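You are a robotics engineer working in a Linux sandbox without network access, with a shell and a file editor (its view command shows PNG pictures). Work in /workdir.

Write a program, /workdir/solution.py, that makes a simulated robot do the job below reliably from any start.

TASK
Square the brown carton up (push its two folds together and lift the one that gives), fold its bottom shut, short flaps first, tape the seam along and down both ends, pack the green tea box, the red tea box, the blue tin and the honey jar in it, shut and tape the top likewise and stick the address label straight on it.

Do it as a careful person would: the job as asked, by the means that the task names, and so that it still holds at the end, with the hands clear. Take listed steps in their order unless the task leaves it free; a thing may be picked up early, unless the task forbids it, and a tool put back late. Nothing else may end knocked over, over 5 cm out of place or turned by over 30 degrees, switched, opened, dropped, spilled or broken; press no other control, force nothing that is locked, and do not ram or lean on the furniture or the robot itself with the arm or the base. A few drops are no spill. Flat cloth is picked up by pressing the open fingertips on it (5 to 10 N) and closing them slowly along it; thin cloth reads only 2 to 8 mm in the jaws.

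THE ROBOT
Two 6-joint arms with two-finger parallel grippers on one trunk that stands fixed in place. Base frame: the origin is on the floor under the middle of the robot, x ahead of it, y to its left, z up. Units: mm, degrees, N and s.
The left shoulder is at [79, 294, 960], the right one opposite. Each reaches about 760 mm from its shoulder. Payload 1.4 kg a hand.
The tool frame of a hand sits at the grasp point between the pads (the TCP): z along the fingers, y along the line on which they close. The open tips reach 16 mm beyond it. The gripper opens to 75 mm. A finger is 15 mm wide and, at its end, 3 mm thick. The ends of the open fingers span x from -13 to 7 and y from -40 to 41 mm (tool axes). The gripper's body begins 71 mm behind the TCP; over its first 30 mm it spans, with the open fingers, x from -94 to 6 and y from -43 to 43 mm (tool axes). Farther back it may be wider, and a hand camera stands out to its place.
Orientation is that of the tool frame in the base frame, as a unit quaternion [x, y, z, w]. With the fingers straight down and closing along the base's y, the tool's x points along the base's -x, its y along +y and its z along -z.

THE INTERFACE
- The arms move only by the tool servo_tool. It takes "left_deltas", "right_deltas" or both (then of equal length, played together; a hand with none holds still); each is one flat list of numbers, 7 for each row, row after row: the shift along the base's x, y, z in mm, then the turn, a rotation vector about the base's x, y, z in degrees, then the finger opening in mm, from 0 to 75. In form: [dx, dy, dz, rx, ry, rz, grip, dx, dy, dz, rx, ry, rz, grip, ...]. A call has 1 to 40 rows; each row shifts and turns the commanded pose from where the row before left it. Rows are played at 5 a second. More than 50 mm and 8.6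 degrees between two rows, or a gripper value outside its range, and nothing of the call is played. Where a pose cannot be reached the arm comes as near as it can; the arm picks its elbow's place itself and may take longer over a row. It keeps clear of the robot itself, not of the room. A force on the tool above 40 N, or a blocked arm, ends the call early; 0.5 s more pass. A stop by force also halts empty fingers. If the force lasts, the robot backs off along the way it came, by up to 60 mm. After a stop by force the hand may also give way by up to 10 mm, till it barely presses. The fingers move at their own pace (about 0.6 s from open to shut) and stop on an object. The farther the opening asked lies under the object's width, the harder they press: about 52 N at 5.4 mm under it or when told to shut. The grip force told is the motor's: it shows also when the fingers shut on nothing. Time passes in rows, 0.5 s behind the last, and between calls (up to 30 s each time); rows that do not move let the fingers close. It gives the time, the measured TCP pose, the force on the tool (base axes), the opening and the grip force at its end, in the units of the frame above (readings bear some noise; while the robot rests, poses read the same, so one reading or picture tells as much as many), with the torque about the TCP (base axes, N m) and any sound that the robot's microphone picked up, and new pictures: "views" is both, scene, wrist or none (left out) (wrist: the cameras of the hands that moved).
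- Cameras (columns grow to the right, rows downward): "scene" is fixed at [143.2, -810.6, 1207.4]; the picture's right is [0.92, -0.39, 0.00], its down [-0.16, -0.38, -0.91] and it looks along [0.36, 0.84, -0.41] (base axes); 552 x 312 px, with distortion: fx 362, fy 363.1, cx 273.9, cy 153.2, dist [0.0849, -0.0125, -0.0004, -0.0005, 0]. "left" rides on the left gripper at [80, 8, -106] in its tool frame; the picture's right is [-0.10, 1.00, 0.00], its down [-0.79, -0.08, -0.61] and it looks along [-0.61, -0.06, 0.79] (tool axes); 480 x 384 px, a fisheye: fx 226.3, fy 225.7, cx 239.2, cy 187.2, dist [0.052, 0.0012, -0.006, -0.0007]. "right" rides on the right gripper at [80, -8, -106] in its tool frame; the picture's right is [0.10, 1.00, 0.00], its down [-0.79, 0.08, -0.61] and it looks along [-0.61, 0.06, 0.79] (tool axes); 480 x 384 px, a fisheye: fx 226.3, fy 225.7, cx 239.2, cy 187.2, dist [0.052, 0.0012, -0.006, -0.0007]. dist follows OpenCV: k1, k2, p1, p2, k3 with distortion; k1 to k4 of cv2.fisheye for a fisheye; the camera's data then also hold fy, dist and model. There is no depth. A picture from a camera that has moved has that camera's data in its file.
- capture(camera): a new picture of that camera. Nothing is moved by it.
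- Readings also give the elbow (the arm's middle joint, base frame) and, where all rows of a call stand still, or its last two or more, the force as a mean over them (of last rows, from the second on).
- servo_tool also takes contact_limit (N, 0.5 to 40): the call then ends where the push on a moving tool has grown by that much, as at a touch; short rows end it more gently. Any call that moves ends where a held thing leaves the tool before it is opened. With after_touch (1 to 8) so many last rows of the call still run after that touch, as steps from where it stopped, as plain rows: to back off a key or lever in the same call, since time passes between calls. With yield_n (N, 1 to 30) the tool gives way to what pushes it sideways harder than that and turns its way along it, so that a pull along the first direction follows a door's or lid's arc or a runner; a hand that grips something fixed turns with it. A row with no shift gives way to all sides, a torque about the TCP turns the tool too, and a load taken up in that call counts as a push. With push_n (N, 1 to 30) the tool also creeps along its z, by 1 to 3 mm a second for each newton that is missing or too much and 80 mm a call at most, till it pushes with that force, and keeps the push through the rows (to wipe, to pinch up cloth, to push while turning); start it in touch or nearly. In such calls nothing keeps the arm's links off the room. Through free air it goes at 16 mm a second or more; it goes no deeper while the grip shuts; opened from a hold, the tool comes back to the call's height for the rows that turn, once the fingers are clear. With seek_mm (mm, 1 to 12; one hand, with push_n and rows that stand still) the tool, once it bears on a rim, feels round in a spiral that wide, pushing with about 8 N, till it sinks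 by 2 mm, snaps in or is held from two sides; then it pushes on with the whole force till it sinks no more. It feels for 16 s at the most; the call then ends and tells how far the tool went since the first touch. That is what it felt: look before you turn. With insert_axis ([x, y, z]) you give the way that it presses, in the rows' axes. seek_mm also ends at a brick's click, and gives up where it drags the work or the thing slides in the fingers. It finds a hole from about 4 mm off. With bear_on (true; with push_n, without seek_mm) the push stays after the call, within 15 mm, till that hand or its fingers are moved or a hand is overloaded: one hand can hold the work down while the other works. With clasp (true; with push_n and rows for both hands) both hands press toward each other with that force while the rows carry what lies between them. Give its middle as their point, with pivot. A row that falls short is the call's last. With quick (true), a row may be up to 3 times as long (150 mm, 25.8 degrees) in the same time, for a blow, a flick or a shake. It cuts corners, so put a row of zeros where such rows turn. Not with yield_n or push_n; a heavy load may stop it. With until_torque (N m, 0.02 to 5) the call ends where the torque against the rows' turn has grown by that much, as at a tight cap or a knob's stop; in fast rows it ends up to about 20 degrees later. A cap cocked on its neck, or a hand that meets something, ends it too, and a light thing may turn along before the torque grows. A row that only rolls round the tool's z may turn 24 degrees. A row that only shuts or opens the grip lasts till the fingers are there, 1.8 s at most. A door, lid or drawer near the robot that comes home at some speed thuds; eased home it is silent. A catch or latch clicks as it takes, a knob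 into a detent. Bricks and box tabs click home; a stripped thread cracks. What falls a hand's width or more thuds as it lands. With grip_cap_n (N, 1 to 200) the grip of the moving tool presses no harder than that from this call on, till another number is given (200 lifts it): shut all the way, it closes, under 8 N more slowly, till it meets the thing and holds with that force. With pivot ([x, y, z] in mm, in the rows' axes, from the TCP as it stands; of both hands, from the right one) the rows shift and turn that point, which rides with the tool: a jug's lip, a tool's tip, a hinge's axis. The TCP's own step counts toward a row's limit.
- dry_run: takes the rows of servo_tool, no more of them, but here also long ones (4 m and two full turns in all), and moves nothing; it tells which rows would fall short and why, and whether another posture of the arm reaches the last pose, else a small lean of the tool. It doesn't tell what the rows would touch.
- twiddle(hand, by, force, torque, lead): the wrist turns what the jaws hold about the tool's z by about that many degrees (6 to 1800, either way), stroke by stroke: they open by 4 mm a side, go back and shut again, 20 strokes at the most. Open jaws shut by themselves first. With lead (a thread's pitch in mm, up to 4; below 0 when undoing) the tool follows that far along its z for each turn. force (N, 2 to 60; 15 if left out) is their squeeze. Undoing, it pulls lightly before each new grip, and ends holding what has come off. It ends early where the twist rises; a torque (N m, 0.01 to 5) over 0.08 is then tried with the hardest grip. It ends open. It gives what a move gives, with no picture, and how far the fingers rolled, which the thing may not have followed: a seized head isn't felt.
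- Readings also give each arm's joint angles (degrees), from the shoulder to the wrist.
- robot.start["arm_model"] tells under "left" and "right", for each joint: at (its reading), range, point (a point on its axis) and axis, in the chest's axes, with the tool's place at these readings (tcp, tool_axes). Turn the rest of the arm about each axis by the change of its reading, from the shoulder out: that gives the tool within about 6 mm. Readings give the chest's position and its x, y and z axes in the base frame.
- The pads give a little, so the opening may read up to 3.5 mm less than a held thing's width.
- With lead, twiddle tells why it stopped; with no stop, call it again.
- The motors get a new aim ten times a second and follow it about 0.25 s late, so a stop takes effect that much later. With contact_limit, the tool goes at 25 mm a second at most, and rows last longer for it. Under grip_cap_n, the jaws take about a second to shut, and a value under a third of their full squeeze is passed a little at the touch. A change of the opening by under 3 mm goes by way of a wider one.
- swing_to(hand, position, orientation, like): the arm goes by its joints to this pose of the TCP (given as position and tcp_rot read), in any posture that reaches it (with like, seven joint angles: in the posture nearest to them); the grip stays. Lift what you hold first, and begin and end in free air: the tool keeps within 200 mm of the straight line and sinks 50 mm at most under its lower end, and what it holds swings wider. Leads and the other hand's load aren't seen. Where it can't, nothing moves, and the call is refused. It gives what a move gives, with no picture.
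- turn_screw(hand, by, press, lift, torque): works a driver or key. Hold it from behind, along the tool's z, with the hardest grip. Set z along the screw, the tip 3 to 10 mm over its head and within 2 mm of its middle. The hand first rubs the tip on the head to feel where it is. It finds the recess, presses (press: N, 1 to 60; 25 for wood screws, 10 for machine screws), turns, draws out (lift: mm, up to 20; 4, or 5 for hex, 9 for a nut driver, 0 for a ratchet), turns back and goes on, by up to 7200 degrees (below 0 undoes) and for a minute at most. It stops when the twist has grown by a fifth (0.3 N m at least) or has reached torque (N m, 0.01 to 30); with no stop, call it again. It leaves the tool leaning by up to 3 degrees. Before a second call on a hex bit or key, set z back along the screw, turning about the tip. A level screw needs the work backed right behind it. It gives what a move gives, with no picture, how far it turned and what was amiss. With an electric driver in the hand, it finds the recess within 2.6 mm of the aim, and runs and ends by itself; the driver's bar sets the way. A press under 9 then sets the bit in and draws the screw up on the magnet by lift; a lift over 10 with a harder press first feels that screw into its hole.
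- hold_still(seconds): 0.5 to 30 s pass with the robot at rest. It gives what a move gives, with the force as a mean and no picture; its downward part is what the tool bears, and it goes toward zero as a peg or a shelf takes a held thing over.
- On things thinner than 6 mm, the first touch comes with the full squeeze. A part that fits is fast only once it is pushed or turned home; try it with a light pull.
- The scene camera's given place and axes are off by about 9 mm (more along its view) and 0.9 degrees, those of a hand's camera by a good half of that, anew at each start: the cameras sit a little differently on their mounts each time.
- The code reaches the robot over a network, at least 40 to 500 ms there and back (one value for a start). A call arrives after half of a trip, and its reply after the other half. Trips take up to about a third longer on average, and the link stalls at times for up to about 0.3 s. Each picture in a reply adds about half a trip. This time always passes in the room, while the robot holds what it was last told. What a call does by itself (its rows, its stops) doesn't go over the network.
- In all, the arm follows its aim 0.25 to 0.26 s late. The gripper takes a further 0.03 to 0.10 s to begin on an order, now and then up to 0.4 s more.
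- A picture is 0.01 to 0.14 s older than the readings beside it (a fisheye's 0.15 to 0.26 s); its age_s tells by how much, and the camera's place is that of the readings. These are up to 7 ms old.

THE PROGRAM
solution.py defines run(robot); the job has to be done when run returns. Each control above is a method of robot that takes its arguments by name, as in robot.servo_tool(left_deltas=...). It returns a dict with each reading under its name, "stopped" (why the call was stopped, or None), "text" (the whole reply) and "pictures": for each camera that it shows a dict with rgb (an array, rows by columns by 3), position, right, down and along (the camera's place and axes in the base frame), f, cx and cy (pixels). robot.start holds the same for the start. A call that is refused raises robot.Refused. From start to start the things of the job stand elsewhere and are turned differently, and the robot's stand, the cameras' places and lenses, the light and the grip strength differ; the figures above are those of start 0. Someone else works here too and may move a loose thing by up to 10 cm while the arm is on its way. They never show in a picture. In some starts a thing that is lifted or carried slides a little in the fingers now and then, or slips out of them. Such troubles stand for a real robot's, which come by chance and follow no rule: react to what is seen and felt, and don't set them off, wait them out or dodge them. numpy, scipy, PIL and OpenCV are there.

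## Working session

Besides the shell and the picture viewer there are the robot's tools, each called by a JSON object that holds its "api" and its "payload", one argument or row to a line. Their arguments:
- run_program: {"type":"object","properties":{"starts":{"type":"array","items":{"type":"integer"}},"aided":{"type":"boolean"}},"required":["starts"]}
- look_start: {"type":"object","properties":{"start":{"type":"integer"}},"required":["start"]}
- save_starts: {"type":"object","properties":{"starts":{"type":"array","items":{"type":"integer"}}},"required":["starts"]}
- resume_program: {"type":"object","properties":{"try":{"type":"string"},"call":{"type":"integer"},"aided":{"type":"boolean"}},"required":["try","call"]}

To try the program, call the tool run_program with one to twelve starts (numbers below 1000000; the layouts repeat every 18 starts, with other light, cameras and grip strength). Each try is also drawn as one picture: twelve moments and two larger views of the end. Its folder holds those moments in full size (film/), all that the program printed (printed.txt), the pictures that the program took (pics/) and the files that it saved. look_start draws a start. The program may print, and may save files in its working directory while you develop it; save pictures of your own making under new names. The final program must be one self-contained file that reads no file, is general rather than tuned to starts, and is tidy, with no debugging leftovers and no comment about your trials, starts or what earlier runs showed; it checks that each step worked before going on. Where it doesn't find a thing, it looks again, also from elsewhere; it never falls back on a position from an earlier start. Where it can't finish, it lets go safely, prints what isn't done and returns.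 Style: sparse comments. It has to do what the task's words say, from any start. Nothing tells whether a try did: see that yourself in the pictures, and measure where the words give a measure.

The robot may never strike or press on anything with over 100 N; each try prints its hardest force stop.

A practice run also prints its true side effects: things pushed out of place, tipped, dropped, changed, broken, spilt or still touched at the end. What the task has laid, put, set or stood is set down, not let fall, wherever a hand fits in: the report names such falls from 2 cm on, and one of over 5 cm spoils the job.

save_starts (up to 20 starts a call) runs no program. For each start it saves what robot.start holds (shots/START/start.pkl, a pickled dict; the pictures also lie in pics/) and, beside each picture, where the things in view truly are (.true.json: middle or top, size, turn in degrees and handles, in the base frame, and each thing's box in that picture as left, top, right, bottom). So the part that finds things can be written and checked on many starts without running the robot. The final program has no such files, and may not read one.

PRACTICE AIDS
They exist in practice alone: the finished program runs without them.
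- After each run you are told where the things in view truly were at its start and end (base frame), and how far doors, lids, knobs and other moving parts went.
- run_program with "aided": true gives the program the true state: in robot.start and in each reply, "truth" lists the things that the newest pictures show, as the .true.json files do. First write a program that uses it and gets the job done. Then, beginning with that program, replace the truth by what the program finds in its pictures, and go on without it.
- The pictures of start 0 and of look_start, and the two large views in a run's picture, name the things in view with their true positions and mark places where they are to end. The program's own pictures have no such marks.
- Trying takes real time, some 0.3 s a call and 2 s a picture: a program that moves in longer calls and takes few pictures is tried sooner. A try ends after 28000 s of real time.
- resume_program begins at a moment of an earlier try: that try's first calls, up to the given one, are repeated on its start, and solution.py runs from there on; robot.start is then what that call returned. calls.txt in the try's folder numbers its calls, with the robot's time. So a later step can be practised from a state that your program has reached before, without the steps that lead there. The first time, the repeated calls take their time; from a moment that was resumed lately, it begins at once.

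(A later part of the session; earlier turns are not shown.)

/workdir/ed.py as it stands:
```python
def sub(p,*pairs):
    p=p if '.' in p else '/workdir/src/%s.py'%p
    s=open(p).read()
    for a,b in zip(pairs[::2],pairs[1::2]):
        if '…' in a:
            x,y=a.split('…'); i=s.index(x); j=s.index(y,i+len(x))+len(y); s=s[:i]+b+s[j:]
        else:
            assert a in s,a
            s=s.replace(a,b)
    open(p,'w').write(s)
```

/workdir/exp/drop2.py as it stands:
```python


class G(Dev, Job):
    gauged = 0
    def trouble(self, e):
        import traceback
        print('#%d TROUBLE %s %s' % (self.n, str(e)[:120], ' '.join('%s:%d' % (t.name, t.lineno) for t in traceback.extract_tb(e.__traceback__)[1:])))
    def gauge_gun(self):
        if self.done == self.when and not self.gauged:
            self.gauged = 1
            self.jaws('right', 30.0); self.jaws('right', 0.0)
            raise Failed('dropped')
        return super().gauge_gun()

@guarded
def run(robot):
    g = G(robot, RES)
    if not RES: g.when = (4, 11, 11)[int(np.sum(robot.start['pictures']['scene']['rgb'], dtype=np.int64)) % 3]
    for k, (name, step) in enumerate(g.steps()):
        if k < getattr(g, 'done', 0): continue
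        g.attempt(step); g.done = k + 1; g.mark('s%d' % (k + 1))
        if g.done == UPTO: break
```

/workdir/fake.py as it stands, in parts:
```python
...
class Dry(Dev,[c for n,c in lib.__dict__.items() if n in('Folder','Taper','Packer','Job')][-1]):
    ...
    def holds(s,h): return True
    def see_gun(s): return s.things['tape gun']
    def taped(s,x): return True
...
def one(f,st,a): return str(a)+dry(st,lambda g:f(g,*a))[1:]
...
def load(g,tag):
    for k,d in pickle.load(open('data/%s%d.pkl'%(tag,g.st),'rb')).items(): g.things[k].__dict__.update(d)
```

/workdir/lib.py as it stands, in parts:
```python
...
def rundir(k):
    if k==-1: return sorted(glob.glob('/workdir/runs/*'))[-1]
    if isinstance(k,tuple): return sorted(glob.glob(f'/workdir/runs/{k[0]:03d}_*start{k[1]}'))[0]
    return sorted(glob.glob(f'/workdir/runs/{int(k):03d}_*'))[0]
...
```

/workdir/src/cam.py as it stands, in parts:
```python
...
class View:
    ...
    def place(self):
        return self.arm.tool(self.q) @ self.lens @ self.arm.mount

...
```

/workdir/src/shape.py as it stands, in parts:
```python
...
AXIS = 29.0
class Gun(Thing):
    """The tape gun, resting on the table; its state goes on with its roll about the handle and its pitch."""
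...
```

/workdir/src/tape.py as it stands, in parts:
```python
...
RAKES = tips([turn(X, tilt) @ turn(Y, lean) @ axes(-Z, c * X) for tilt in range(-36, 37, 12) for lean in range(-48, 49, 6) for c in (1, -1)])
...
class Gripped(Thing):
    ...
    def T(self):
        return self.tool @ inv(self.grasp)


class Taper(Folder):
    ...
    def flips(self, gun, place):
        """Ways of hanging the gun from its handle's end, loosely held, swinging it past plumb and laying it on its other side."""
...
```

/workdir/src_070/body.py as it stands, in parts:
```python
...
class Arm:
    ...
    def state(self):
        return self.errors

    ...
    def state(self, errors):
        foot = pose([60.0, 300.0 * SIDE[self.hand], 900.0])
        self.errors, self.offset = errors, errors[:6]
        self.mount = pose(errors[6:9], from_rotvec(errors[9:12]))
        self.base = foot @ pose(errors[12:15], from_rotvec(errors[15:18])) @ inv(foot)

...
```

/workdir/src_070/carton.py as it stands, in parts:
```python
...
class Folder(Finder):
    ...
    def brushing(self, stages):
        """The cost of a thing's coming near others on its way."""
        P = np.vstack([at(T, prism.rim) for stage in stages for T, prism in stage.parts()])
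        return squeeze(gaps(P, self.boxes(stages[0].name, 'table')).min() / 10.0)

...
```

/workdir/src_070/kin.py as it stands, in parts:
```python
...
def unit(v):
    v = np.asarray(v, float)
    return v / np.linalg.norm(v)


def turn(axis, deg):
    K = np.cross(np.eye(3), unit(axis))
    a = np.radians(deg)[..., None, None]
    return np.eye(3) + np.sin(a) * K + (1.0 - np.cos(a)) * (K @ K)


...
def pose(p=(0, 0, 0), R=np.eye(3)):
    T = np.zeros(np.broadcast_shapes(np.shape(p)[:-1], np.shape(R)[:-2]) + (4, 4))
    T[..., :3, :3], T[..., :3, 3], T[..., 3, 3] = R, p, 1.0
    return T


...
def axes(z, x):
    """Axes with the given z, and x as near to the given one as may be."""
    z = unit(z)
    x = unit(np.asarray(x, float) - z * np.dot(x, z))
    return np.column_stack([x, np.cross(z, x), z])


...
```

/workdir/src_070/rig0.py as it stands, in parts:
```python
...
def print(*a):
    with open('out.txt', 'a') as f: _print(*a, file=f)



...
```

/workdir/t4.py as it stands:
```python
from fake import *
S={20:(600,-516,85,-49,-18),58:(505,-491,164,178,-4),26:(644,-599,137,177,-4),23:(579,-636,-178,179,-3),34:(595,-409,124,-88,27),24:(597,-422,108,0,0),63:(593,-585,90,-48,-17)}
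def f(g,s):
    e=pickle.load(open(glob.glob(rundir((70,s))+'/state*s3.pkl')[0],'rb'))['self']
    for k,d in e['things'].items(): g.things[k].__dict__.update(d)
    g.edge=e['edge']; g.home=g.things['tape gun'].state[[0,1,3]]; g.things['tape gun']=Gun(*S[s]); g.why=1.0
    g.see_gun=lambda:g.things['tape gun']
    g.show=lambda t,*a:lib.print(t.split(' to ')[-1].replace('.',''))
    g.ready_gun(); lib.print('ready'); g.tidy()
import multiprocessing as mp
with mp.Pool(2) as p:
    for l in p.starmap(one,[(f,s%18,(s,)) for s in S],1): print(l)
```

```bash
cd /workdir && cat > t.py <<'E'
from fake import *
def f(g,s,p):
    e=pickle.load(open(glob.glob(rundir((70,s))+'/state*s3.pkl')[0],'rb'))['self']
    for k,d in e['things'].items(): g.things[k].__dict__.update(d)
    g.edge=e['edge']; g.home=g.things['tape gun'].state[[0,1,3]]; gun=g.things['tape gun']=Gun(*p[0]); g.why=99
    P=sorted(g.flips(gun,np.array(p[1],float)),key=lambda p:p[0])
    for c,(goal,_,steps) in P[:5]:
        lib.print('\\n%.1f'%c,goal.place.round(),'br%.1f'%g.brushing([goal]),' '.join('%.1f'%s[0].cost for s in steps),'lean',[int(np.degrees(np.arcsin(-s[0].G[0,2]))) for s in steps[2:11]])
for s,p in [(26,((551,-573,32,180,-4),(551,-573,32)))]:
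    print(one(f,s%18,(s,p)).replace('\\n','\n'))
E
python3 t.py
```

```text
(26, ((551, -573, 32, 180, -4), (551, -573, 32))) cpu7 t5 
20.1 [ 483. -615. 32.] br0.0 0.2 0.1 0.4 0.1 22.1 1.4 1.4 26.4 24.6 0.9 2.5 10.2 0.2 0.1 lean [-39, -65, 70, 45, 45, 70, 70, 70, 70]; 
23.8 [ 551. -573. 192.] br0.0 0.1 0.2 0.6 0.1 0.0 0.0 0.0 0.0 1.4 1.3 0.4 0.4 0.5 21.8 lean [-55, -70, -65, -59, -55, -50, -39, -39, -45]; 
31.7 [ 551. -573. 152.] br0.0 0.1 0.2 0.6 0.1 0.0 0.0 0.0 0.0 1.1 1.1 0.3 0.4 0.5 31.2 lean [-55, -70, -55, -45, -45, -45, -29, -35, -39]; 
33.2 [ 551. -573. 112.] br0.0 0.1 0.2 0.6 0.1 0.0 0.0 0.0 0.0 1.5 1.4 0.5 0.5 0.6 31.2 lean [-55, -70, -50, -45, -45, -55, -45, -45, -50]; 
36.4 [ 629. -556. 192.] br0.0 0.1 0.2 0.6 0.1 0.0 0.0 0.0 0.0 1.6 1.6 0.5 0.6 0.7 32.3 lean [-55, -70, -65, -59, -59, -55, -55, -50, -59]
```

```bash
cd /workdir && python3 - <<'E'
from ed import sub
sub('tape',"""            hanging = np""","""            for T in frames[4:7]:
                T[:2, 3] -= max(0.0, np.linalg.norm(T[:2, 3] - SHOULDER) - 360.0) * unit(T[:2, 3] - SHOULDER)
            hanging = np""","g.state[:2] - [80, -300]","g.state[:2] - SHOULDER","BUTT =","SHOULDER = np.array([80.0, -300.0])\nBUTT =")
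E
grep -n "SHOULDER =" src/*.py; python3 t.py; ./mk 0 14 exp/drop2.py
```

```text
src/tape.py:15:SHOULDER = np.array([80.0, -300.0])
(26, ((551, -573, 32, 180, -4), (551, -573, 32))) cpu6 t5 
12.0 [ 393. -551. -8.] br0.0 0.2 0.1 0.4 0.1 17.6 1.0 0.9 1.2 0.0 0.0 0.1 0.0 0.0 0.0 lean [-39, -65, 35, 25, 20, 35, 45, 45, 20]; 
12.4 [ 472. -562. -8.] br0.0 0.2 0.1 0.4 0.1 18.6 1.0 0.9 1.5 0.0 0.0 0.2 0.1 0.0 0.0 lean [-39, -65, 29, 25, 20, 45, 50, 45, 25]; 
13.0 [ 551. -573. -8.] br0.0 0.2 0.1 0.4 0.1 19.5 1.0 0.9 1.8 0.0 0.0 0.3 0.1 0.0 0.0 lean [-39, -65, 29, 25, 20, 65, 65, 55, 35]; 
13.1 [ 551. -573. -88.] br0.0 0.1 0.2 0.6 0.1 18.8 18.6 1.3 19.6 18.1 2.4 0.3 0.2 0.1 0.1 lean [-55, -70, -29, 25, 35, 50, 50, 39, 29]; 
15.2 [ 548. -493. -88.] br0.0 0.1 0.2 0.6 0.1 17.2 21.5 2.3 1.8 0.4 0.1 0.3 0.2 0.2 0.2 lean [-55, -70, -35, 14, 45, 45, 45, 45, 29]
13:15:09
```

```bash
cd /workdir && python3 - <<'E'
from ed import sub
sub('tape',"HINGES =…RAKES","""HINGES = [pose(R=np.array([turn(X, tilt) @ turn(Y, lean) @ axes(-Z, c * X) for tilt in (-12, -6, 0, 6, 12) for lean in range(-70, 71, 5)]))
          for c in (1, -1)]
SHOULDER = np.array([80.0, -300.0])
BUTT = np.array([-104.0, -17.5, AXIS])
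RISING = [(0, 0, 0), (0, 0, 110), (10, 0, 205), (45, 0, 264)]
SINKING = [(-180, 0, 264), (-180, 0, 264), (-140, 0, 224), (-90, 0, 192), (-42, 0, 140), (0, 0, 75), (0, 0, 0)]
RAKES""","lambda R: 0.7 * (R[:, 0, 2] + 0.7 * swing) ** 2,\n                                       without=('tape gun',))","without=('tape gun',),\n                                       liking=lambda R: 0.7 * (R[:, 0, 2] + 0.7 * swing) ** 2 + 3 * np.abs(R[:, 2, 1]))")
E
python3 t.py; python3 t4.py | cut -c1-500 | sed -n 2,4p; ./mk 0 14 exp/drop2.py
```

```text
(26, ((551, -573, 32, 180, -4), (551, -573, 32))) cpu13 t5 
-4.7 [ 472. -562. -8.] br0.0 0.1 0.1 0.3 0.1 1.0 0.9 0.8 1.4 0.0 0.0 0.1 0.0 0.0 0.0 lean [-29, -55, -10, 20, 14, 45, 50, 45, 25]; 
-4.7 [ 551. -573. -8.] br0.0 0.1 0.1 0.3 0.1 0.9 0.9 0.8 1.8 0.0 0.0 0.3 0.1 0.0 0.0 lean [-29, -55, -14, 20, 14, 59, 65, 50, 35]; 
-4.6 [ 551. -573. -88.] br0.0 0.1 0.1 0.3 0.1 0.5 0.9 1.1 1.9 0.0 0.0 0.4 0.3 0.1 0.0 lean [-29, -55, -35, -14, 0, 70, 70, 65, 50]; 
-4.5 [ 548. -493. -88.] br0.0 0.1 0.1 0.3 0.1 0.4 0.9 1.1 1.8 0.0 0.0 0.4 0.2 0.1 0.0 lean [-29, -55, -39, -20, 0, 59, 65, 59, 39]; 
-4.5 [ 393. -551. -8.] br0.0 0.1 0.1 0.3 0.1 1.0 0.9 0.8 1.1 0.0 0.0 0.1 0.0 0.0 0.0 lean [-29, -55, -10, 20, 14, 29, 45, 45, 20]
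(58,) cpu22 t72 [ 358 -525 740 72 0 0] at 11; ready; [ 370 -518 740 12 0 0] at 45
(26,) cpu64 t101 [ 562 -646 739 137 177 -4] at 0; [ 467 -646 739 137 177 -4] at 0; [ 517 -602 736 74 180 0] at 14; shift_gun r 2.6 1:room16=0.4 3:carton4=0.3; [ 551 -573 740 32 0 0] at 11; ready
(23,) cpu59 t114 [ 484 -636 736 -178 179 -3] at 0; [ 441 -481 736 -237 180 0] at 14; shift_gun r 2.4 1:room0=0.3 3:carton10=0.4; [ 421 -558 740 75 0 0] at 11; [ 441 -481 740 35 0 0] at 45; ready; [ 454 -469 740 9 0 0] at 45
13:17:01
```

{"api": "run_program", "payload": {
  "starts": [19,25,44,83,48,49,69,53,38,76,41,52],
  "aided": true
}}

```text
start 19: the program ran to its end; ended at 1795 s after 763 calls; force stops 0; side effects: none; picture: runs/071_start19/film.png
truly, at the start (base frame, mm): brown carton middle [440.0, -215.0, 742.0], turned -95.0 degrees; green tea box middle [342.0, 27.0, 760.0], turned -152.0 degrees; brown carton inside top [395.0, -211.0, 818.0], turned -95.0 degrees; red tea box middle [365.0, 185.0, 760.0], turned -87.0 degrees; blue tin middle [459.0, 51.0, 760.0], turned 12.0 degrees; honey jar middle [484.0, 183.0, 760.0], turned 153.0 degrees; address label middle [583.0, 72.0, 815.0], turned -76.0 degrees; brown carton left bottom flap middle [358.0, -173.0, 748.0], turned to 0.0 degrees (shut 90.0, open 0.0); brown carton front bottom flap middle [351.0, -208.0, 742.0], turned to 0.0 degrees (shut 90.0, open 0.0); brown carton left wall middle [443.0, -180.0, 748.0], turned to 2.0 degrees (shut 90.0, open 0.0); brown carton back bottom flap middle [339.0, -357.0, 751.0], turned to 0.0 degrees (shut 90.0, open 0.0); brown carton back wall middle [428.0, -364.0, 751.0], turned to 178.0 degrees (shut 90.0, open 0.0); brown carton left top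 flap middle [527.0, -187.0, 748.0], turned to 0.0 degrees (shut 90.0, open 0.0); brown carton front top flap middle [528.0, -222.0, 742.0], turned to 0.0 degrees (shut 90.0, open 0.0); brown carton right bottom flap middle [340.0, -393.0, 744.0], turned to -0.0 degrees (shut 90.0, open 0.0); brown carton right wall middle [425.0, -400.0, 744.0], turned to 2.0 degrees (shut 90.0, open 0.0)
truly, at the end (base frame, mm): brown carton middle [459.0, -125.0, 792.0], turned -54.0 degrees; address label middle [382.0, -184.0, 845.0], turned -143.0 degrees; brown carton right top flap middle [440.0, -230.0, 839.0], turned to 89.9 degrees (shut 90.0, open 0.0); brown carton back top flap middle [366.0, -193.0, 843.0], turned to 90.1 degrees (shut 90.0, open 0.0); brown carton right wall middle [462.0, -261.0, 792.0], turned to 89.8 degrees (shut 90.0, open 0.0); brown carton back wall middle [335.0, -215.0, 792.0], turned to 90.2 degrees (shut 90.0, open 0.0); red tape gun middle [428.0, -638.0, 769.0], turned 3.0 degrees; brown carton front top flap middle [428.0, -147.0, 843.0], turned to 90.2 degrees (shut 90.0, open 0.0); brown carton left top flap middle [354.0, -110.0, 837.0], turned to 92.6 degrees (shut 90.0, open 0.0); brown carton back bottom flap middle [366.0, -193.0, 742.0], turned to 90.0 degrees (shut 90.0, open 0.0); brown carton left wall middle [331.0, -79.0, 792.0], turned to 89.8 degrees (shut 90.0, open 0.0); carton leaflet middle [706.0, -317.0, 873.0], turned -94.0 degrees
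truly, parts that move: brown carton left bottom flap turns from 90 (shut) to 0 (open) degrees: 0 at the start, 0 to 153.7 on the way, 89.7 at the end; brown carton front bottom flap turns from 90 (shut) to 0 (open) degrees: 0 at the start, -2.2 to 90.3 on the way, 90 at the end; brown carton left wall turns from 90 (shut) to 0 (open) degrees: 2 at the start, 2 to 129.4 on the way, 89.8 at the end; brown carton back bottom flap turns from 90 (shut) to 0 (open) degrees: 0 at the start, -9.1 to 90.3 on the way, 90 at the end; brown carton back wall turns from 90 (shut) to 0 (open) degrees: 178 at the start, 50.6 to 178 on the way, 90.2 at the end; brown carton left top flap turns from 90 (shut) to 0 (open) degrees: 0 at the start, 0 to 153.7 on the way, 92.6 at the end; brown carton front top flap turns from 90 (shut) to 0 (open) degrees: 0 at the start, -10.4 to 90.3 on the way, 90.2 at the end; brown carton right bottom flap turns from 90 (shut) to 0 (open) degrees: -0 at the start, -0 to 100.1 on the way, 89.7 at the end

start 25: the program ran to its end; ended at 1738 s after 749 calls; force stops 0; side effects: none; picture: runs/071_start25/film.png
truly, at the start (base frame, mm): brown carton middle [464.0, -165.0, 742.0], turned -96.0 degrees; green tea box middle [321.0, 76.0, 760.0], turned 65.0 degrees; brown carton inside top [420.0, -160.0, 818.0], turned -96.0 degrees; red tea box middle [412.0, 26.0, 760.0], turned 100.0 degrees; blue tin middle [512.0, 135.0, 760.0], turned 65.0 degrees; honey jar middle [525.0, 8.0, 760.0], turned 44.0 degrees; address label middle [659.0, 46.0, 815.0], turned -76.0 degrees; brown carton front bottom flap middle [376.0, -155.0, 742.0], turned to 0.0 degrees (shut 90.0, open 0.0); brown carton left bottom flap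 middle [384.0, -121.0, 748.0], turned to 0.0 degrees (shut 90.0, open 0.0); brown carton back bottom flap middle [359.0, -304.0, 751.0], turned to 0.0 degrees (shut 90.0, open 0.0); brown carton left wall middle [468.0, -130.0, 748.0], turned to 2.0 degrees (shut 90.0, open 0.0); brown carton right bottom flap middle [359.0, -340.0, 744.0], turned to -0.0 degrees (shut 90.0, open 0.0); brown carton back wall middle [447.0, -314.0, 751.0], turned to 178.0 degrees (shut 90.0, open 0.0); brown carton right wall middle [443.0, -349.0, 744.0], turned to 2.0 degrees (shut 90.0, open 0.0); brown carton left top flap middle [553.0, -140.0, 748.0], turned to 0.0 degrees (shut 90.0, open 0.0); brown carton front top flap middle [552.0, -175.0, 742.0], turned to 0.0 degrees (shut 90.0, open 0.0)
truly, at the end (base frame, mm): brown carton middle [470.0, -126.0, 792.0], turned -56.0 degrees; address label middle [390.0, -183.0, 845.0], turned -146.0 degrees; brown carton right top flap middle [448.0, -230.0, 839.0], turned to 89.9 degrees (shut 90.0, open 0.0); brown carton back top flap middle [374.0, -191.0, 843.0], turned to 90.0 degrees (shut 90.0, open 0.0); brown carton right wall middle [469.0, -262.0, 792.0], turned to 89.8 degrees (shut 90.0, open 0.0); brown carton back wall middle [343.0, -213.0, 792.0], turned to 90.2 degrees (shut 90.0, open 0.0); brown carton front top flap middle [438.0, -148.0, 843.0], turned to 90.2 degrees (shut 90.0, open 0.0); brown carton left top flap middle [365.0, -108.0, 837.0], turned to 92.7 degrees (shut 90.0, open 0.0); red tape gun middle [537.0, -599.0, 769.0], turned 32.0 degrees; brown carton back bottom flap middle [374.0, -191.0, 742.0], turned to 90.0 degrees (shut 90.0, open 0.0); brown carton left wall middle [344.0, -77.0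, 792.0], turned to 89.8 degrees (shut 90.0, open 0.0)
truly, parts that move: brown carton front bottom flap turns from 90 (shut) to 0 (open) degrees: 0 at the start, -1.9 to 90.3 on the way, 90 at the end; brown carton left bottom flap turns from 90 (shut) to 0 (open) degrees: 0 at the start, 0 to 152.1 on the way, 89.7 at the end; brown carton back bottom flap turns from 90 (shut) to 0 (open) degrees: 0 at the start, -8.8 to 90.3 on the way, 90 at the end; brown carton left wall turns from 90 (shut) to 0 (open) degrees: 2 at the start, 2 to 130.2 on the way, 89.8 at the end; brown carton right bottom flap turns from 90 (shut) to 0 (open) degrees: -0 at the start, -0 to 100.7 on the way, 89.7 at the end; brown carton back wall turns from 90 (shut) to 0 (open) degrees: 178 at the start, 49.8 to 178 on the way, 90.2 at the end; brown carton right wall turns from 90 (shut) to 0 (open) degrees: 2 at the start, 2 to 130.2 on the way, 89.8 at the end; brown carton left top flap turns from 90 (shut) to 0 (open) degrees: 0 at the start, 0 to 153.7 on the way, 92.7 at the end

start 44: the program ran to its end; ended at 716 s after 273 calls; force stops 0; side effects: none; picture: runs/071_start44/film.png
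truly, at the start (base frame, mm): brown carton middle [441.0, -113.0, 742.0], turned -85.0 degrees; green tea box middle [540.0, 236.0, 760.0], turned -21.0 degrees; brown carton inside top [396.0, -117.0, 818.0], turned -85.0 degrees; red tea box middle [454.0, 88.0, 760.0], turned -79.0 degrees; blue tin middle [591.0, 52.0, 760.0], turned 122.0 degrees; honey jar middle [435.0, 220.0, 760.0], turned -70.0 degrees; address label middle [727.0, 74.0, 815.0], turned -114.0 degrees; brown carton left bottom flap middle [353.0, -86.0, 748.0], turned to 0.0 degrees (shut 90.0, open 0.0); brown carton front bottom flap middle [352.0, -121.0, 742.0], turned to 0.0 degrees (shut 90.0, open 0.0); brown carton left wall middle [437.0, -78.0, 748.0], turned to 2.0 degrees (shut 90.0, open 0.0); brown carton back bottom flap middle [366.0, -271.0, 751.0], turned to 0.0 degrees (shut 90.0, open 0.0); brown carton right bottom flap middle [373.0, -305.0, 744.0], turned to -0.0 degrees (shut 90.0, open 0.0); brown carton left top flap middle [522.0, -71.0, 748.0], turned to 0.0 degrees (shut 90.0, open 0.0); brown carton back wall middle [454.0, -263.0, 751.0], turned to 178.0 degrees (shut 90.0, open 0.0); brown carton front top flap middle [529.0, -105.0, 742.0], turned to 0.0 degrees (shut 90.0, open 0.0); brown carton right wall middle [457.0, -298.0, 744.0], turned to 2.0 degrees (shut 90.0, open 0.0)
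truly, at the end (base frame, mm): brown carton middle [391.0, -152.0, 866.0], turned -68.0 degrees; green tea box middle [540.0, 236.0, 760.0], turned -21.0 degrees; brown carton inside top [462.0, -124.0, 911.0], turned -68.0 degrees; red tea box middle [454.0, 88.0, 760.0], turned -79.0 degrees; blue tin middle [591.0, 52.0, 760.0], turned 122.0 degrees; honey jar middle [435.0, 220.0, 760.0], turned -70.0 degrees; address label middle [727.0, 74.0, 815.0], turned -114.0 degrees; brown carton right bottom flap middle [490.0, -193.0, 915.0], turned to 87.0 degrees (shut 90.0, open 0.0); brown carton right wall middle [504.0, -228.0, 866.0], turned to 89.8 degrees (shut 90.0, open 0.0); brown carton front bottom flap middle [419.0, -141.0, 941.0], turned to 52.1 degrees (shut 90.0, open 0.0); brown carton right top flap middle [504.0, -228.0, 782.0], turned to 0.4 degrees (shut 90.0, open 0.0); brown carton back bottom flap middle [506.0, -107.0, 941.0], turned to 50.5 degrees (shut 90.0, open 0.0); brown carton front top flap middle [392.0, -152.0, 778.0], turned to 1.2 degrees (shut 90.0, open 0.0); brown carton left bottom flap middle [435.0, -56.0, 911.0], turned to 92.9 degrees (shut 90.0, open 0.0); brown carton back wall middle [534.0, -96.0, 866.0], turned to 90.2 degrees (shut 90.0, open 0.0)
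truly, parts that move: brown carton left bottom flap turns from 90 (shut) to 0 (open) degrees: 0 at the start, 0 to 153.9 on the way, 92.9 at the end; brown carton front bottom flap turns from 90 (shut) to 0 (open) degrees: 0 at the start, -2 to 90.3 on the way, 52.1 at the end; brown carton left wall turns from 90 (shut) to 0 (open) degrees: 2 at the start, 2 to 131.3 on the way, 89.8 at the end; brown carton back bottom flap turns from 90 (shut) to 0 (open) degrees: 0 at the start, -8.2 to 90.3 on the way, 50.5 at the end; brown carton right bottom flap turns from 90 (shut) to 0 (open) degrees: -0 at the start, -0 to 101.1 on the way, 87 at the end; brown carton left top flap turns from 90 (shut) to 0 (open) degrees: 0 at the start, 0 to 0 on the way, 0 at the end; brown carton back wall turns from 90 (shut) to 0 (open) degrees: 178 at the start, 48.7 to 178 on the way, 90.2 at the end; brown carton front top flap turns from 90 (shut) to 0 (open) degrees: 0 at the start, 0 to 1.6 on the way, 1.2 at the end

start 83: the program ran to its end; ended at 1846 s after 745 calls; force stops 0; side effects: none; picture: runs/071_start83/film.png
truly, at the start (base frame, mm): brown carton middle [523.0, -248.0, 742.0], turned -86.0 degrees; green tea box middle [635.0, 121.0, 760.0], turned -61.0 degrees; brown carton inside top [479.0, -252.0, 818.0], turned -86.0 degrees; red tea box middle [513.0, 134.0, 760.0], turned 55.0 degrees; blue tin middle [452.0, -45.0, 760.0], turned -126.0 degrees; honey jar middle [406.0, 113.0, 760.0], turned -31.0 degrees; address label middle [583.0, -39.0, 815.0], turned -76.0 degrees; brown carton left bottom flap middle [436.0, -220.0, 748.0], turned to 0.0 degrees (shut 90.0, open 0.0); brown carton front bottom flap middle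 [435.0, -255.0, 742.0], turned to 0.0 degrees (shut 90.0, open 0.0); brown carton left wall middle [520.0, -213.0, 748.0], turned to 2.0 degrees (shut 90.0, open 0.0); brown carton back bottom flap middle [446.0, -405.0, 751.0], turned to 0.0 degrees (shut 90.0, open 0.0); brown carton right bottom flap middle [453.0, -439.0, 744.0], turned to -0.0 degrees (shut 90.0, open 0.0); brown carton back wall middle [535.0, -398.0, 751.0], turned to 178.0 degrees (shut 90.0, open 0.0); brown carton left top flap middle [605.0, -207.0, 748.0], turned to 0.0 degrees (shut 90.0, open 0.0); brown carton right wall middle [537.0, -433.0, 744.0], turned to 2.0 degrees (shut 90.0, open 0.0); brown carton front top flap middle [612.0, -242.0, 742.0], turned to 0.0 degrees (shut 90.0, open 0.0)
truly, at the end (base frame, mm): brown carton middle [518.0, -116.0, 792.0], turned -62.0 degrees; red tea box middle [426.0, -156.0, 766.0], turned -62.0 degrees; honey jar middle [477.0, -236.0, 768.0], turned -86.0 degrees; address label middle [583.0, -39.0, 815.0], turned -76.0 degrees; brown carton back top flap middle [409.0, -174.0, 867.0], turned to 51.9 degrees (shut 90.0, open 0.0); brown carton right top flap middle [484.0, -217.0, 841.0], turned to 87.2 degrees (shut 90.0, open 0.0); brown carton back wall middle [382.0, -188.0, 792.0], turned to 90.2 degrees (shut 90.0, open 0.0); brown carton right wall middle [502.0, -251.0, 792.0], turned to 89.8 degrees (shut 90.0, open 0.0); brown carton front top flap middle [494.0, -129.0, 870.0], turned to 45.1 degrees (shut 90.0, open 0.0); brown carton right bottom flap middle [484.0, -217.0, 745.0], turned to 89.7 degrees (shut 90.0, open 0.0); brown carton left top flap middle [416.0, -87.0, 838.0], turned to 92.5 degrees (shut 90.0,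 open 0.0); red tape gun middle [616.0, -611.0, 769.0], turned 21.0 degrees; brown carton left wall middle [398.0, -53.0, 792.0], turned to 89.8 degrees (shut 90.0, open 0.0)
truly, parts that move: brown carton left bottom flap turns from 90 (shut) to 0 (open) degrees: 0 at the start, 0 to 154 on the way, 89.7 at the end; brown carton front bottom flap turns from 90 (shut) to 0 (open) degrees: 0 at the start, -1.7 to 90.3 on the way, 90 at the end; brown carton left wall turns from 90 (shut) to 0 (open) degrees: 2 at the start, 2 to 129.4 on the way, 89.8 at the end; brown carton back bottom flap turns from 90 (shut) to 0 (open) degrees: 0 at the start, -8.6 to 90.3 on the way, 90 at the end; brown carton right bottom flap turns from 90 (shut) to 0 (open) degrees: -0 at the start, -0 to 99 on the way, 89.7 at the end; brown carton back wall turns from 90 (shut) to 0 (open) degrees: 178 at the start, 50.6 to 178 on the way, 90.2 at the end; brown carton left top flap turns from 90 (shut) to 0 (open) degrees: 0 at the start, 0 to 153.3 on the way, 92.5 at the end; brown carton right wall turns from 90 (shut) to 0 (open) degrees: 2 at the start, 2 to 129.4 on the way, 89.8 at the end

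start 48: the program ran to its end; ended at 1803 s after 749 calls; force stops 0; side effects: none; picture: runs/071_start48/film.png
truly, at the start (base frame, mm): brown carton middle [327.0, -201.0, 742.0], turned -86.0 degrees; green tea box middle [251.0, 0.0, 760.0], turned 98.0 degrees; brown carton inside top [282.0, -205.0, 818.0], turned -86.0 degrees; red tea box middle [289.0, 144.0, 760.0], turned 130.0 degrees; blue tin middle [339.0, -16.0, 760.0], turned -156.0 degrees; honey jar middle [421.0, 225.0, 760.0], turned 180.0 degrees; address label middle [541.0, 54.0, 815.0], turned -58.0 degrees; brown carton left wall middle [324.0, -166.0, 748.0], turned to 2.0 degrees (shut 90.0, open 0.0); brown carton left top flap middle [409.0, -160.0, 748.0], turned to 0.0 degrees (shut 90.0, open 0.0); brown carton front top flap middle [415.0, -195.0, 742.0], turned to 0.0 degrees (shut 90.0, open 0.0); brown carton left bottom flap middle [239.0, -173.0, 748.0], turned to 0.0 degrees (shut 90.0, open 0.0); brown carton front bottom flap middle [238.0, -208.0, 742.0], turned to 0.0 degrees (shut 90.0, open 0.0); brown carton back wall middle [338.0, -351.0, 751.0], turned to 178.0 degrees (shut 90.0, open 0.0); brown carton back top flap middle [427.0, -344.0, 751.0], turned to 0.0 degrees (shut 90.0, open 0.0); brown carton back bottom flap middle [249.0, -358.0, 751.0], turned to 0.0 degrees (shut 90.0, open 0.0); brown carton right wall middle [341.0, -386.0, 744.0], turned to 2.0 degrees (shut 90.0, open 0.0)
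truly, at the end (base frame, mm): brown carton middle [472.0, -123.0, 792.0], turned -57.0 degrees; address label middle [394.0, -182.0, 845.0], turned -147.0 degrees; brown carton right top flap middle [448.0, -227.0, 839.0], turned to 89.9 degrees (shut 90.0, open 0.0); brown carton back top flap middle [376.0, -187.0, 843.0], turned to 90.2 degrees (shut 90.0, open 0.0); brown carton right wall middle [469.0, -259.0, 792.0], turned to 89.6 degrees (shut 90.0, open 0.0); brown carton back wall middle [344.0, -208.0, 792.0], turned to 90.4 degrees (shut 90.0, open 0.0); red tape gun middle [435.0, -583.0, 769.0], turned 11.0 degrees; brown carton front top flap middle [440.0, -144.0, 843.0], turned to 90.2 degrees (shut 90.0, open 0.0); brown carton left top flap middle [368.0, -104.0, 838.0], turned to 92.5 degrees (shut 90.0, open 0.0); brown carton left wall middle [347.0, -72.0, 792.0], turned to 89.6 degrees (shut 90.0, open 0.0)
truly, parts that move: brown carton left wall turns from 90 (shut) to 0 (open) degrees: 2 at the start, 2 to 131 on the way, 89.6 at the end; brown carton left top flap turns from 90 (shut) to 0 (open) degrees: 0 at the start, 0 to 153.4 on the way, 92.5 at the end; brown carton front top flap turns from 90 (shut) to 0 (open) degrees: 0 at the start, -8.1 to 90.3 on the way, 90.2 at the end; brown carton left bottom flap turns from 90 (shut) to 0 (open) degrees: 0 at the start, 0 to 152.9 on the way, 89.7 at the end; brown carton front bottom flap turns from 90 (shut) to 0 (open) degrees: 0 at the start, -1 to 90.3 on the way, 90 at the end; brown carton back wall turns from 90 (shut) to 0 (open) degrees: 178 at the start, 49 to 178 on the way, 90.4 at the end; brown carton back top flap turns from 90 (shut) to 0 (open) degrees: 0 at the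 start, -1 to 90.3 on the way, 90.2 at the end; brown carton back bottom flap turns from 90 (shut) to 0 (open) degrees: 0 at the start, -10.2 to 90.3 on the way, 90 at the end

start 49: the program ran to its end; ended at 1899 s after 844 calls; force stops 0; side effects: none; picture: runs/071_start49/film.png
truly, at the start (base frame, mm): brown carton middle [520.0, -68.0, 742.0], turned -98.0 degrees; green tea box middle [424.0, 234.0, 760.0], turned 103.0 degrees; brown carton inside top [476.0, -62.0, 818.0], turned -98.0 degrees; red tea box middle [540.0, 278.0, 760.0], turned 96.0 degrees; blue tin middle [459.0, 132.0, 760.0], turned -4.0 degrees; honey jar middle [668.0, 44.0, 760.0], turned -41.0 degrees; address label middle [678.0, 189.0, 815.0], turned -109.0 degrees; brown carton front bottom flap middle [432.0, -56.0, 742.0], turned to 0.0 degrees (shut 90.0, open 0.0); brown carton left bottom flap middle [441.0, -22.0, 748.0], turned to 0.0 degrees (shut 90.0, open 0.0); brown carton back bottom flap middle [411.0, -205.0, 751.0], turned to 0.0 degrees (shut 90.0, open 0.0); brown carton right bottom flap middle [411.0, -240.0, 744.0], turned to -0.0 degrees (shut 90.0, open 0.0); brown carton left wall middle [525.0, -34.0, 748.0], turned to 2.0 degrees (shut 90.0, open 0.0); brown carton back wall middle [499.0, -217.0, 751.0], turned to 178.0 degrees (shut 90.0, open 0.0); brown carton left top flap middle [609.0, -45.0, 748.0], turned to 0.0 degrees (shut 90.0, open 0.0); brown carton front top flap middle [608.0, -81.0, 742.0], turned to 0.0 degrees (shut 90.0, open 0.0); label feeder middle [702.0, 180.0, 777.0], turned -109.0 degrees
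truly, at the end (base frame, mm): brown carton middle [475.0, -119.0, 792.0], turned -52.0 degrees; address label middle [397.0, -187.0, 845.0], turned -142.0 degrees; brown carton right top flap middle [461.0, -225.0, 839.0], turned to 89.9 degrees (shut 90.0, open 0.0); brown carton back top flap middle [385.0, -191.0, 843.0], turned to 90.1 degrees (shut 90.0, open 0.0); brown carton back wall middle [355.0, -215.0, 792.0], turned to 90.3 degrees (shut 90.0, open 0.0); brown carton right wall middle [484.0, -255.0, 792.0], turned to 89.7 degrees (shut 90.0, open 0.0); red tape gun middle [523.0, -494.0, 769.0], turned 36.0 degrees; brown carton front top flap middle [445.0, -143.0, 843.0], turned to 90.2 degrees (shut 90.0, open 0.0); brown carton left top flap middle [369.0, -109.0, 838.0], turned to 91.3 degrees (shut 90.0, open 0.0); brown carton front bottom flap middle [445.0, -143.0, 742.0], turned to 90.0 degrees (shut 90.0, open 0.0); brown carton left wall middle [345.0, -80.0, 792.0], turned to 89.7 degrees (shut 90.0, open 0.0)
truly, parts that move: brown carton front bottom flap turns from 90 (shut) to 0 (open) degrees: 0 at the start, -1.9 to 90.3 on the way, 90 at the end; brown carton left bottom flap turns from 90 (shut) to 0 (open) degrees: 0 at the start, 0 to 153.2 on the way, 89.7 at the end; brown carton back bottom flap turns from 90 (shut) to 0 (open) degrees: 0 at the start, -9 to 90.3 on the way, 90 at the end; brown carton right bottom flap turns from 90 (shut) to 0 (open) degrees: -0 at the start, -0 to 100.3 on the way, 89.7 at the end; brown carton left wall turns from 90 (shut) to 0 (open) degrees: 2 at the start, 2 to 128.5 on the way, 89.7 at the end; brown carton back wall turns from 90 (shut) to 0 (open) degrees: 178 at the start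, 51.5 to 178 on the way, 90.3 at the end; brown carton left top flap turns from 90 (shut) to 0 (open) degrees: 0 at the start, 0 to 152.2 on the way, 91.3 at the end; brown carton front top flap turns from 90 (shut) to 0 (open) degrees: 0 at the start, -10.4 to 90.3 on the way, 90.2 at the end

start 69: the program ran to its end; ended at 2240 s after 833 calls; force stops 0; side effects: none; picture: runs/071_start69/film.png
truly, at the start (base frame, mm): green tea box middle [336.0, 21.0, 760.0], turned 25.0 degrees; brown carton inside top [453.0, -203.0, 818.0], turned -114.0 degrees; red tea box middle [351.0, 187.0, 760.0], turned -129.0 degrees; blue tin middle [473.0, 202.0, 760.0], turned 53.0 degrees; honey jar middle [436.0, 17.0, 760.0], turned -40.0 degrees; address label middle [617.0, 64.0, 815.0], turned -119.0 degrees; brown carton front bottom flap middle [412.0, -186.0, 742.0], turned to 0.0 degrees (shut 90.0, open 0.0); brown carton left bottom flap middle [430.0, -155.0, 748.0], turned to 0.0 degrees (shut 90.0, open 0.0); brown carton back bottom flap middle [352.0, -323.0, 751.0], turned to 0.0 degrees (shut 90.0, open 0.0); brown carton left wall middle [508.0, -189.0, 748.0], turned to 2.0 degrees (shut 90.0, open 0.0); brown carton right bottom flap middle [342.0, -357.0, 744.0], turned to -0.0 degrees (shut 90.0, open 0.0); brown carton back wall middle [434.0, -359.0, 751.0], turned to 178.0 degrees (shut 90.0, open 0.0); brown carton right wall middle [419.0, -391.0, 744.0], turned to 2.0 degrees (shut 90.0, open 0.0); brown carton left top flap middle [586.0, -223.0, 748.0], turned to 0.0 degrees (shut 90.0, open 0.0); brown carton front top flap middle [575.0, -257.0, 742.0], turned to 0.0 degrees (shut 90.0, open 0.0); brown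 carton back top flap middle [515.0, -394.0, 751.0], turned to 0.0 degrees (shut 90.0, open 0.0)
truly, at the end (base frame, mm): brown carton middle [471.0, -134.0, 792.0], turned -57.0 degrees; address label middle [387.0, -192.0, 845.0], turned -147.0 degrees; brown carton right top flap middle [446.0, -238.0, 839.0], turned to 89.9 degrees (shut 90.0, open 0.0); brown carton back top flap middle [374.0, -198.0, 843.0], turned to 90.0 degrees (shut 90.0, open 0.0); brown carton right wall middle [467.0, -270.0, 792.0], turned to 89.7 degrees (shut 90.0, open 0.0); brown carton back wall middle [342.0, -219.0, 792.0], turned to 90.3 degrees (shut 90.0, open 0.0); brown carton front top flap middle [438.0, -155.0, 843.0], turned to 90.2 degrees (shut 90.0, open 0.0); brown carton left top flap middle [366.0, -115.0, 838.0], turned to 92.4 degrees (shut 90.0, open 0.0); red tape gun middle [555.0, -612.0, 769.0], turned -5.0 degrees; brown carton left wall middle [345.0, -83.0, 792.0], turned to 89.7 degrees (shut 90.0, open 0.0)
truly, parts that move: brown carton front bottom flap turns from 90 (shut) to 0 (open) degrees: 0 at the start, -2 to 90.3 on the way, 90 at the end; brown carton left bottom flap turns from 90 (shut) to 0 (open) degrees: 0 at the start, 0 to 152.7 on the way, 89.7 at the end; brown carton back bottom flap turns from 90 (shut) to 0 (open) degrees: 0 at the start, -7.3 to 90.3 on the way, 90 at the end; brown carton left wall turns from 90 (shut) to 0 (open) degrees: 2 at the start, 2 to 130.1 on the way, 89.7 at the end; brown carton right bottom flap turns from 90 (shut) to 0 (open) degrees: -0 at the start, -0.9 to 99.1 on the way, 89.7 at the end; brown carton back wall turns from 90 (shut) to 0 (open) degrees: 178 at the start, 49.9 to 178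 on the way, 90.3 at the end; brown carton right wall turns from 90 (shut) to 0 (open) degrees: 2 at the start, 2 to 130.1 on the way, 89.7 at the end; brown carton left top flap turns from 90 (shut) to 0 (open) degrees: 0 at the start, 0 to 152.9 on the way, 92.4 at the end

start 53: the program ran to its end; ended at 1833 s after 782 calls; force stops 0; side effects: none; picture: runs/071_start53/film.png
truly, at the start (base frame, mm): brown carton middle [445.0, -169.0, 742.0], turned -72.0 degrees; green tea box middle [330.0, 68.0, 760.0], turned -24.0 degrees; brown carton inside top [402.0, -183.0, 818.0], turned -72.0 degrees; red tea box middle [361.0, 312.0, 760.0], turned -134.0 degrees; blue tin middle [437.0, 87.0, 760.0], turned -20.0 degrees; honey jar middle [574.0, 79.0, 760.0], turned 72.0 degrees; address label middle [549.0, 242.0, 815.0], turned -113.0 degrees; brown carton left bottom flap middle [353.0, -162.0, 748.0], turned to 0.0 degrees (shut 90.0, open 0.0); brown carton front bottom flap middle [360.0, -197.0, 742.0], turned to 0.0 degrees (shut 90.0, open 0.0); brown carton left wall middle [434.0, -135.0, 748.0], turned to 2.0 degrees (shut 90.0, open 0.0); label feeder middle [573.0, 232.0, 777.0], turned -113.0 degrees; brown carton left top flap middle [514.0, -109.0, 748.0], turned to 0.0 degrees (shut 90.0, open 0.0); brown carton back bottom flap middle [408.0, -339.0, 751.0], turned to 0.0 degrees (shut 90.0, open 0.0); brown carton front top flap middle [529.0, -141.0, 742.0], turned to 0.0 degrees (shut 90.0, open 0.0); brown carton back wall middle [492.0, -311.0, 751.0], turned to 178.0 degrees (shut 90.0, open 0.0); brown carton right bottom flap middle [422.0, -371.0, 744.0], turned to -0.0 degrees (shut 90.0, open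 0.0)
truly, at the end (base frame, mm): brown carton middle [481.0, -135.0, 792.0], turned -58.0 degrees; address label middle [396.0, -189.0, 845.0], turned -149.0 degrees; brown carton right top flap middle [454.0, -238.0, 839.0], turned to 89.9 degrees (shut 90.0, open 0.0); brown carton back top flap middle [383.0, -196.0, 843.0], turned to 90.1 degrees (shut 90.0, open 0.0); brown carton right wall middle [475.0, -271.0, 792.0], turned to 89.7 degrees (shut 90.0, open 0.0); brown carton back wall middle [351.0, -217.0, 792.0], turned to 90.3 degrees (shut 90.0, open 0.0); brown carton front top flap middle [448.0, -155.0, 843.0], turned to 90.2 degrees (shut 90.0, open 0.0); red tape gun middle [490.0, -555.0, 769.0], turned -14.0 degrees; brown carton left top flap middle [377.0, -113.0, 838.0], turned to 91.5 degrees (shut 90.0, open 0.0); label feeder middle [573.0, 232.0, 777.0], turned -113.0 degrees; brown carton left wall middle [356.0, -81.0, 792.0], turned to 89.7 degrees (shut 90.0, open 0.0)
truly, parts that move: brown carton left bottom flap turns from 90 (shut) to 0 (open) degrees: 0 at the start, 0 to 153.6 on the way, 89.7 at the end; brown carton front bottom flap turns from 90 (shut) to 0 (open) degrees: 0 at the start, -2.8 to 90.3 on the way, 90 at the end; brown carton left wall turns from 90 (shut) to 0 (open) degrees: 2 at the start, 2 to 129.9 on the way, 89.7 at the end; brown carton left top flap turns from 90 (shut) to 0 (open) degrees: 0 at the start, 0 to 151.9 on the way, 91.5 at the end; brown carton back bottom flap turns from 90 (shut) to 0 (open) degrees: 0 at the start, -9.3 to 90.3 on the way, 90 at the end; brown carton front top flap turns from 90 (shut) to 0 (open) degrees: 0 at the start, -9.7 to 90.3 on the way, 90.2 at the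 end; brown carton back wall turns from 90 (shut) to 0 (open) degrees: 178 at the start, 50.1 to 178 on the way, 90.3 at the end; brown carton right bottom flap turns from 90 (shut) to 0 (open) degrees: -0 at the start, -0.4 to 99.3 on the way, 89.7 at the end

start 38: the program ran to its end; ended at 1943 s after 804 calls; force stops 0; side effects: none; picture: runs/071_start38/film.png
truly, at the start (base frame, mm): brown carton middle [339.0, -205.0, 742.0], turned -90.0 degrees; green tea box middle [265.0, 30.0, 760.0], turned 63.0 degrees; brown carton inside top [294.0, -205.0, 818.0], turned -90.0 degrees; red tea box middle [258.0, 168.0, 760.0], turned -179.0 degrees; blue tin middle [379.0, 20.0, 760.0], turned -56.0 degrees; honey jar middle [513.0, -66.0, 760.0], turned -116.0 degrees; address label middle [484.0, 60.0, 815.0], turned -90.0 degrees; brown carton left bottom flap middle [254.0, -170.0, 748.0], turned to 0.0 degrees (shut 90.0, open 0.0); brown carton left wall middle [339.0, -170.0, 748.0], turned to 2.0 degrees (shut 90.0, open 0.0); brown carton front bottom flap middle [250.0, -205.0, 742.0], turned to 0.0 degrees (shut 90.0, open 0.0); brown carton left top flap middle [424.0, -170.0, 748.0], turned to 0.0 degrees (shut 90.0, open 0.0); brown carton front top flap middle [428.0, -205.0, 742.0], turned to 0.0 degrees (shut 90.0, open 0.0); brown carton back bottom flap middle [250.0, -355.0, 751.0], turned to 0.0 degrees (shut 90.0, open 0.0); brown carton back wall middle [339.0, -355.0, 751.0], turned to 178.0 degrees (shut 90.0, open 0.0); brown carton back top flap middle [428.0, -355.0, 751.0], turned to 0.0 degrees (shut 90.0, open 0.0); brown carton right bottom flap middle [254.0, -390.0, 744.0], turned to -0.0 degrees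 (shut 90.0, open 0.0)
truly, at the end (base frame, mm): brown carton middle [466.0, -130.0, 792.0], turned -55.0 degrees; address label middle [389.0, -189.0, 845.0], turned -145.0 degrees; brown carton right top flap middle [445.0, -235.0, 839.0], turned to 89.9 degrees (shut 90.0, open 0.0); brown carton back top flap middle [372.0, -197.0, 843.0], turned to 90.1 degrees (shut 90.0, open 0.0); red tape gun middle [363.0, -616.0, 769.0], turned 27.0 degrees; brown carton right wall middle [467.0, -266.0, 792.0], turned to 89.8 degrees (shut 90.0, open 0.0); brown carton back wall middle [340.0, -218.0, 792.0], turned to 90.2 degrees (shut 90.0, open 0.0); brown carton front top flap middle [435.0, -152.0, 843.0], turned to 90.2 degrees (shut 90.0, open 0.0); brown carton left top flap middle [361.0, -114.0, 836.0], turned to 94.2 degrees (shut 90.0, open 0.0); carton leaflet middle [688.0, -304.0, 873.0], turned -86.0 degrees; brown carton left wall middle [339.0, -83.0, 792.0], turned to 89.8 degrees (shut 90.0, open 0.0)
truly, parts that move: brown carton left bottom flap turns from 90 (shut) to 0 (open) degrees: 0 at the start, 0 to 155.8 on the way, 89.7 at the end; brown carton left wall turns from 90 (shut) to 0 (open) degrees: 2 at the start, 2 to 130.5 on the way, 89.8 at the end; brown carton front bottom flap turns from 90 (shut) to 0 (open) degrees: 0 at the start, -1.9 to 90.3 on the way, 90 at the end; brown carton left top flap turns from 90 (shut) to 0 (open) degrees: 0 at the start, 0 to 156.1 on the way, 94.2 at the end; brown carton front top flap turns from 90 (shut) to 0 (open) degrees: 0 at the start, -8.2 to 90.3 on the way, 90.2 at the end; brown carton back bottom flap turns from 90 (shut) to 0 (open) degrees: 0 at the start, -8.9 to 90.3 on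 the way, 90 at the end; brown carton back wall turns from 90 (shut) to 0 (open) degrees: 178 at the start, 49.5 to 178 on the way, 90.2 at the end; brown carton back top flap turns from 90 (shut) to 0 (open) degrees: 0 at the start, -1.9 to 90.3 on the way, 90.1 at the end

start 76: the program ran to its end; ended at 2191 s after 946 calls; force stops 2, the hardest at 40 N; side effects: none; picture: runs/071_start76/film.png
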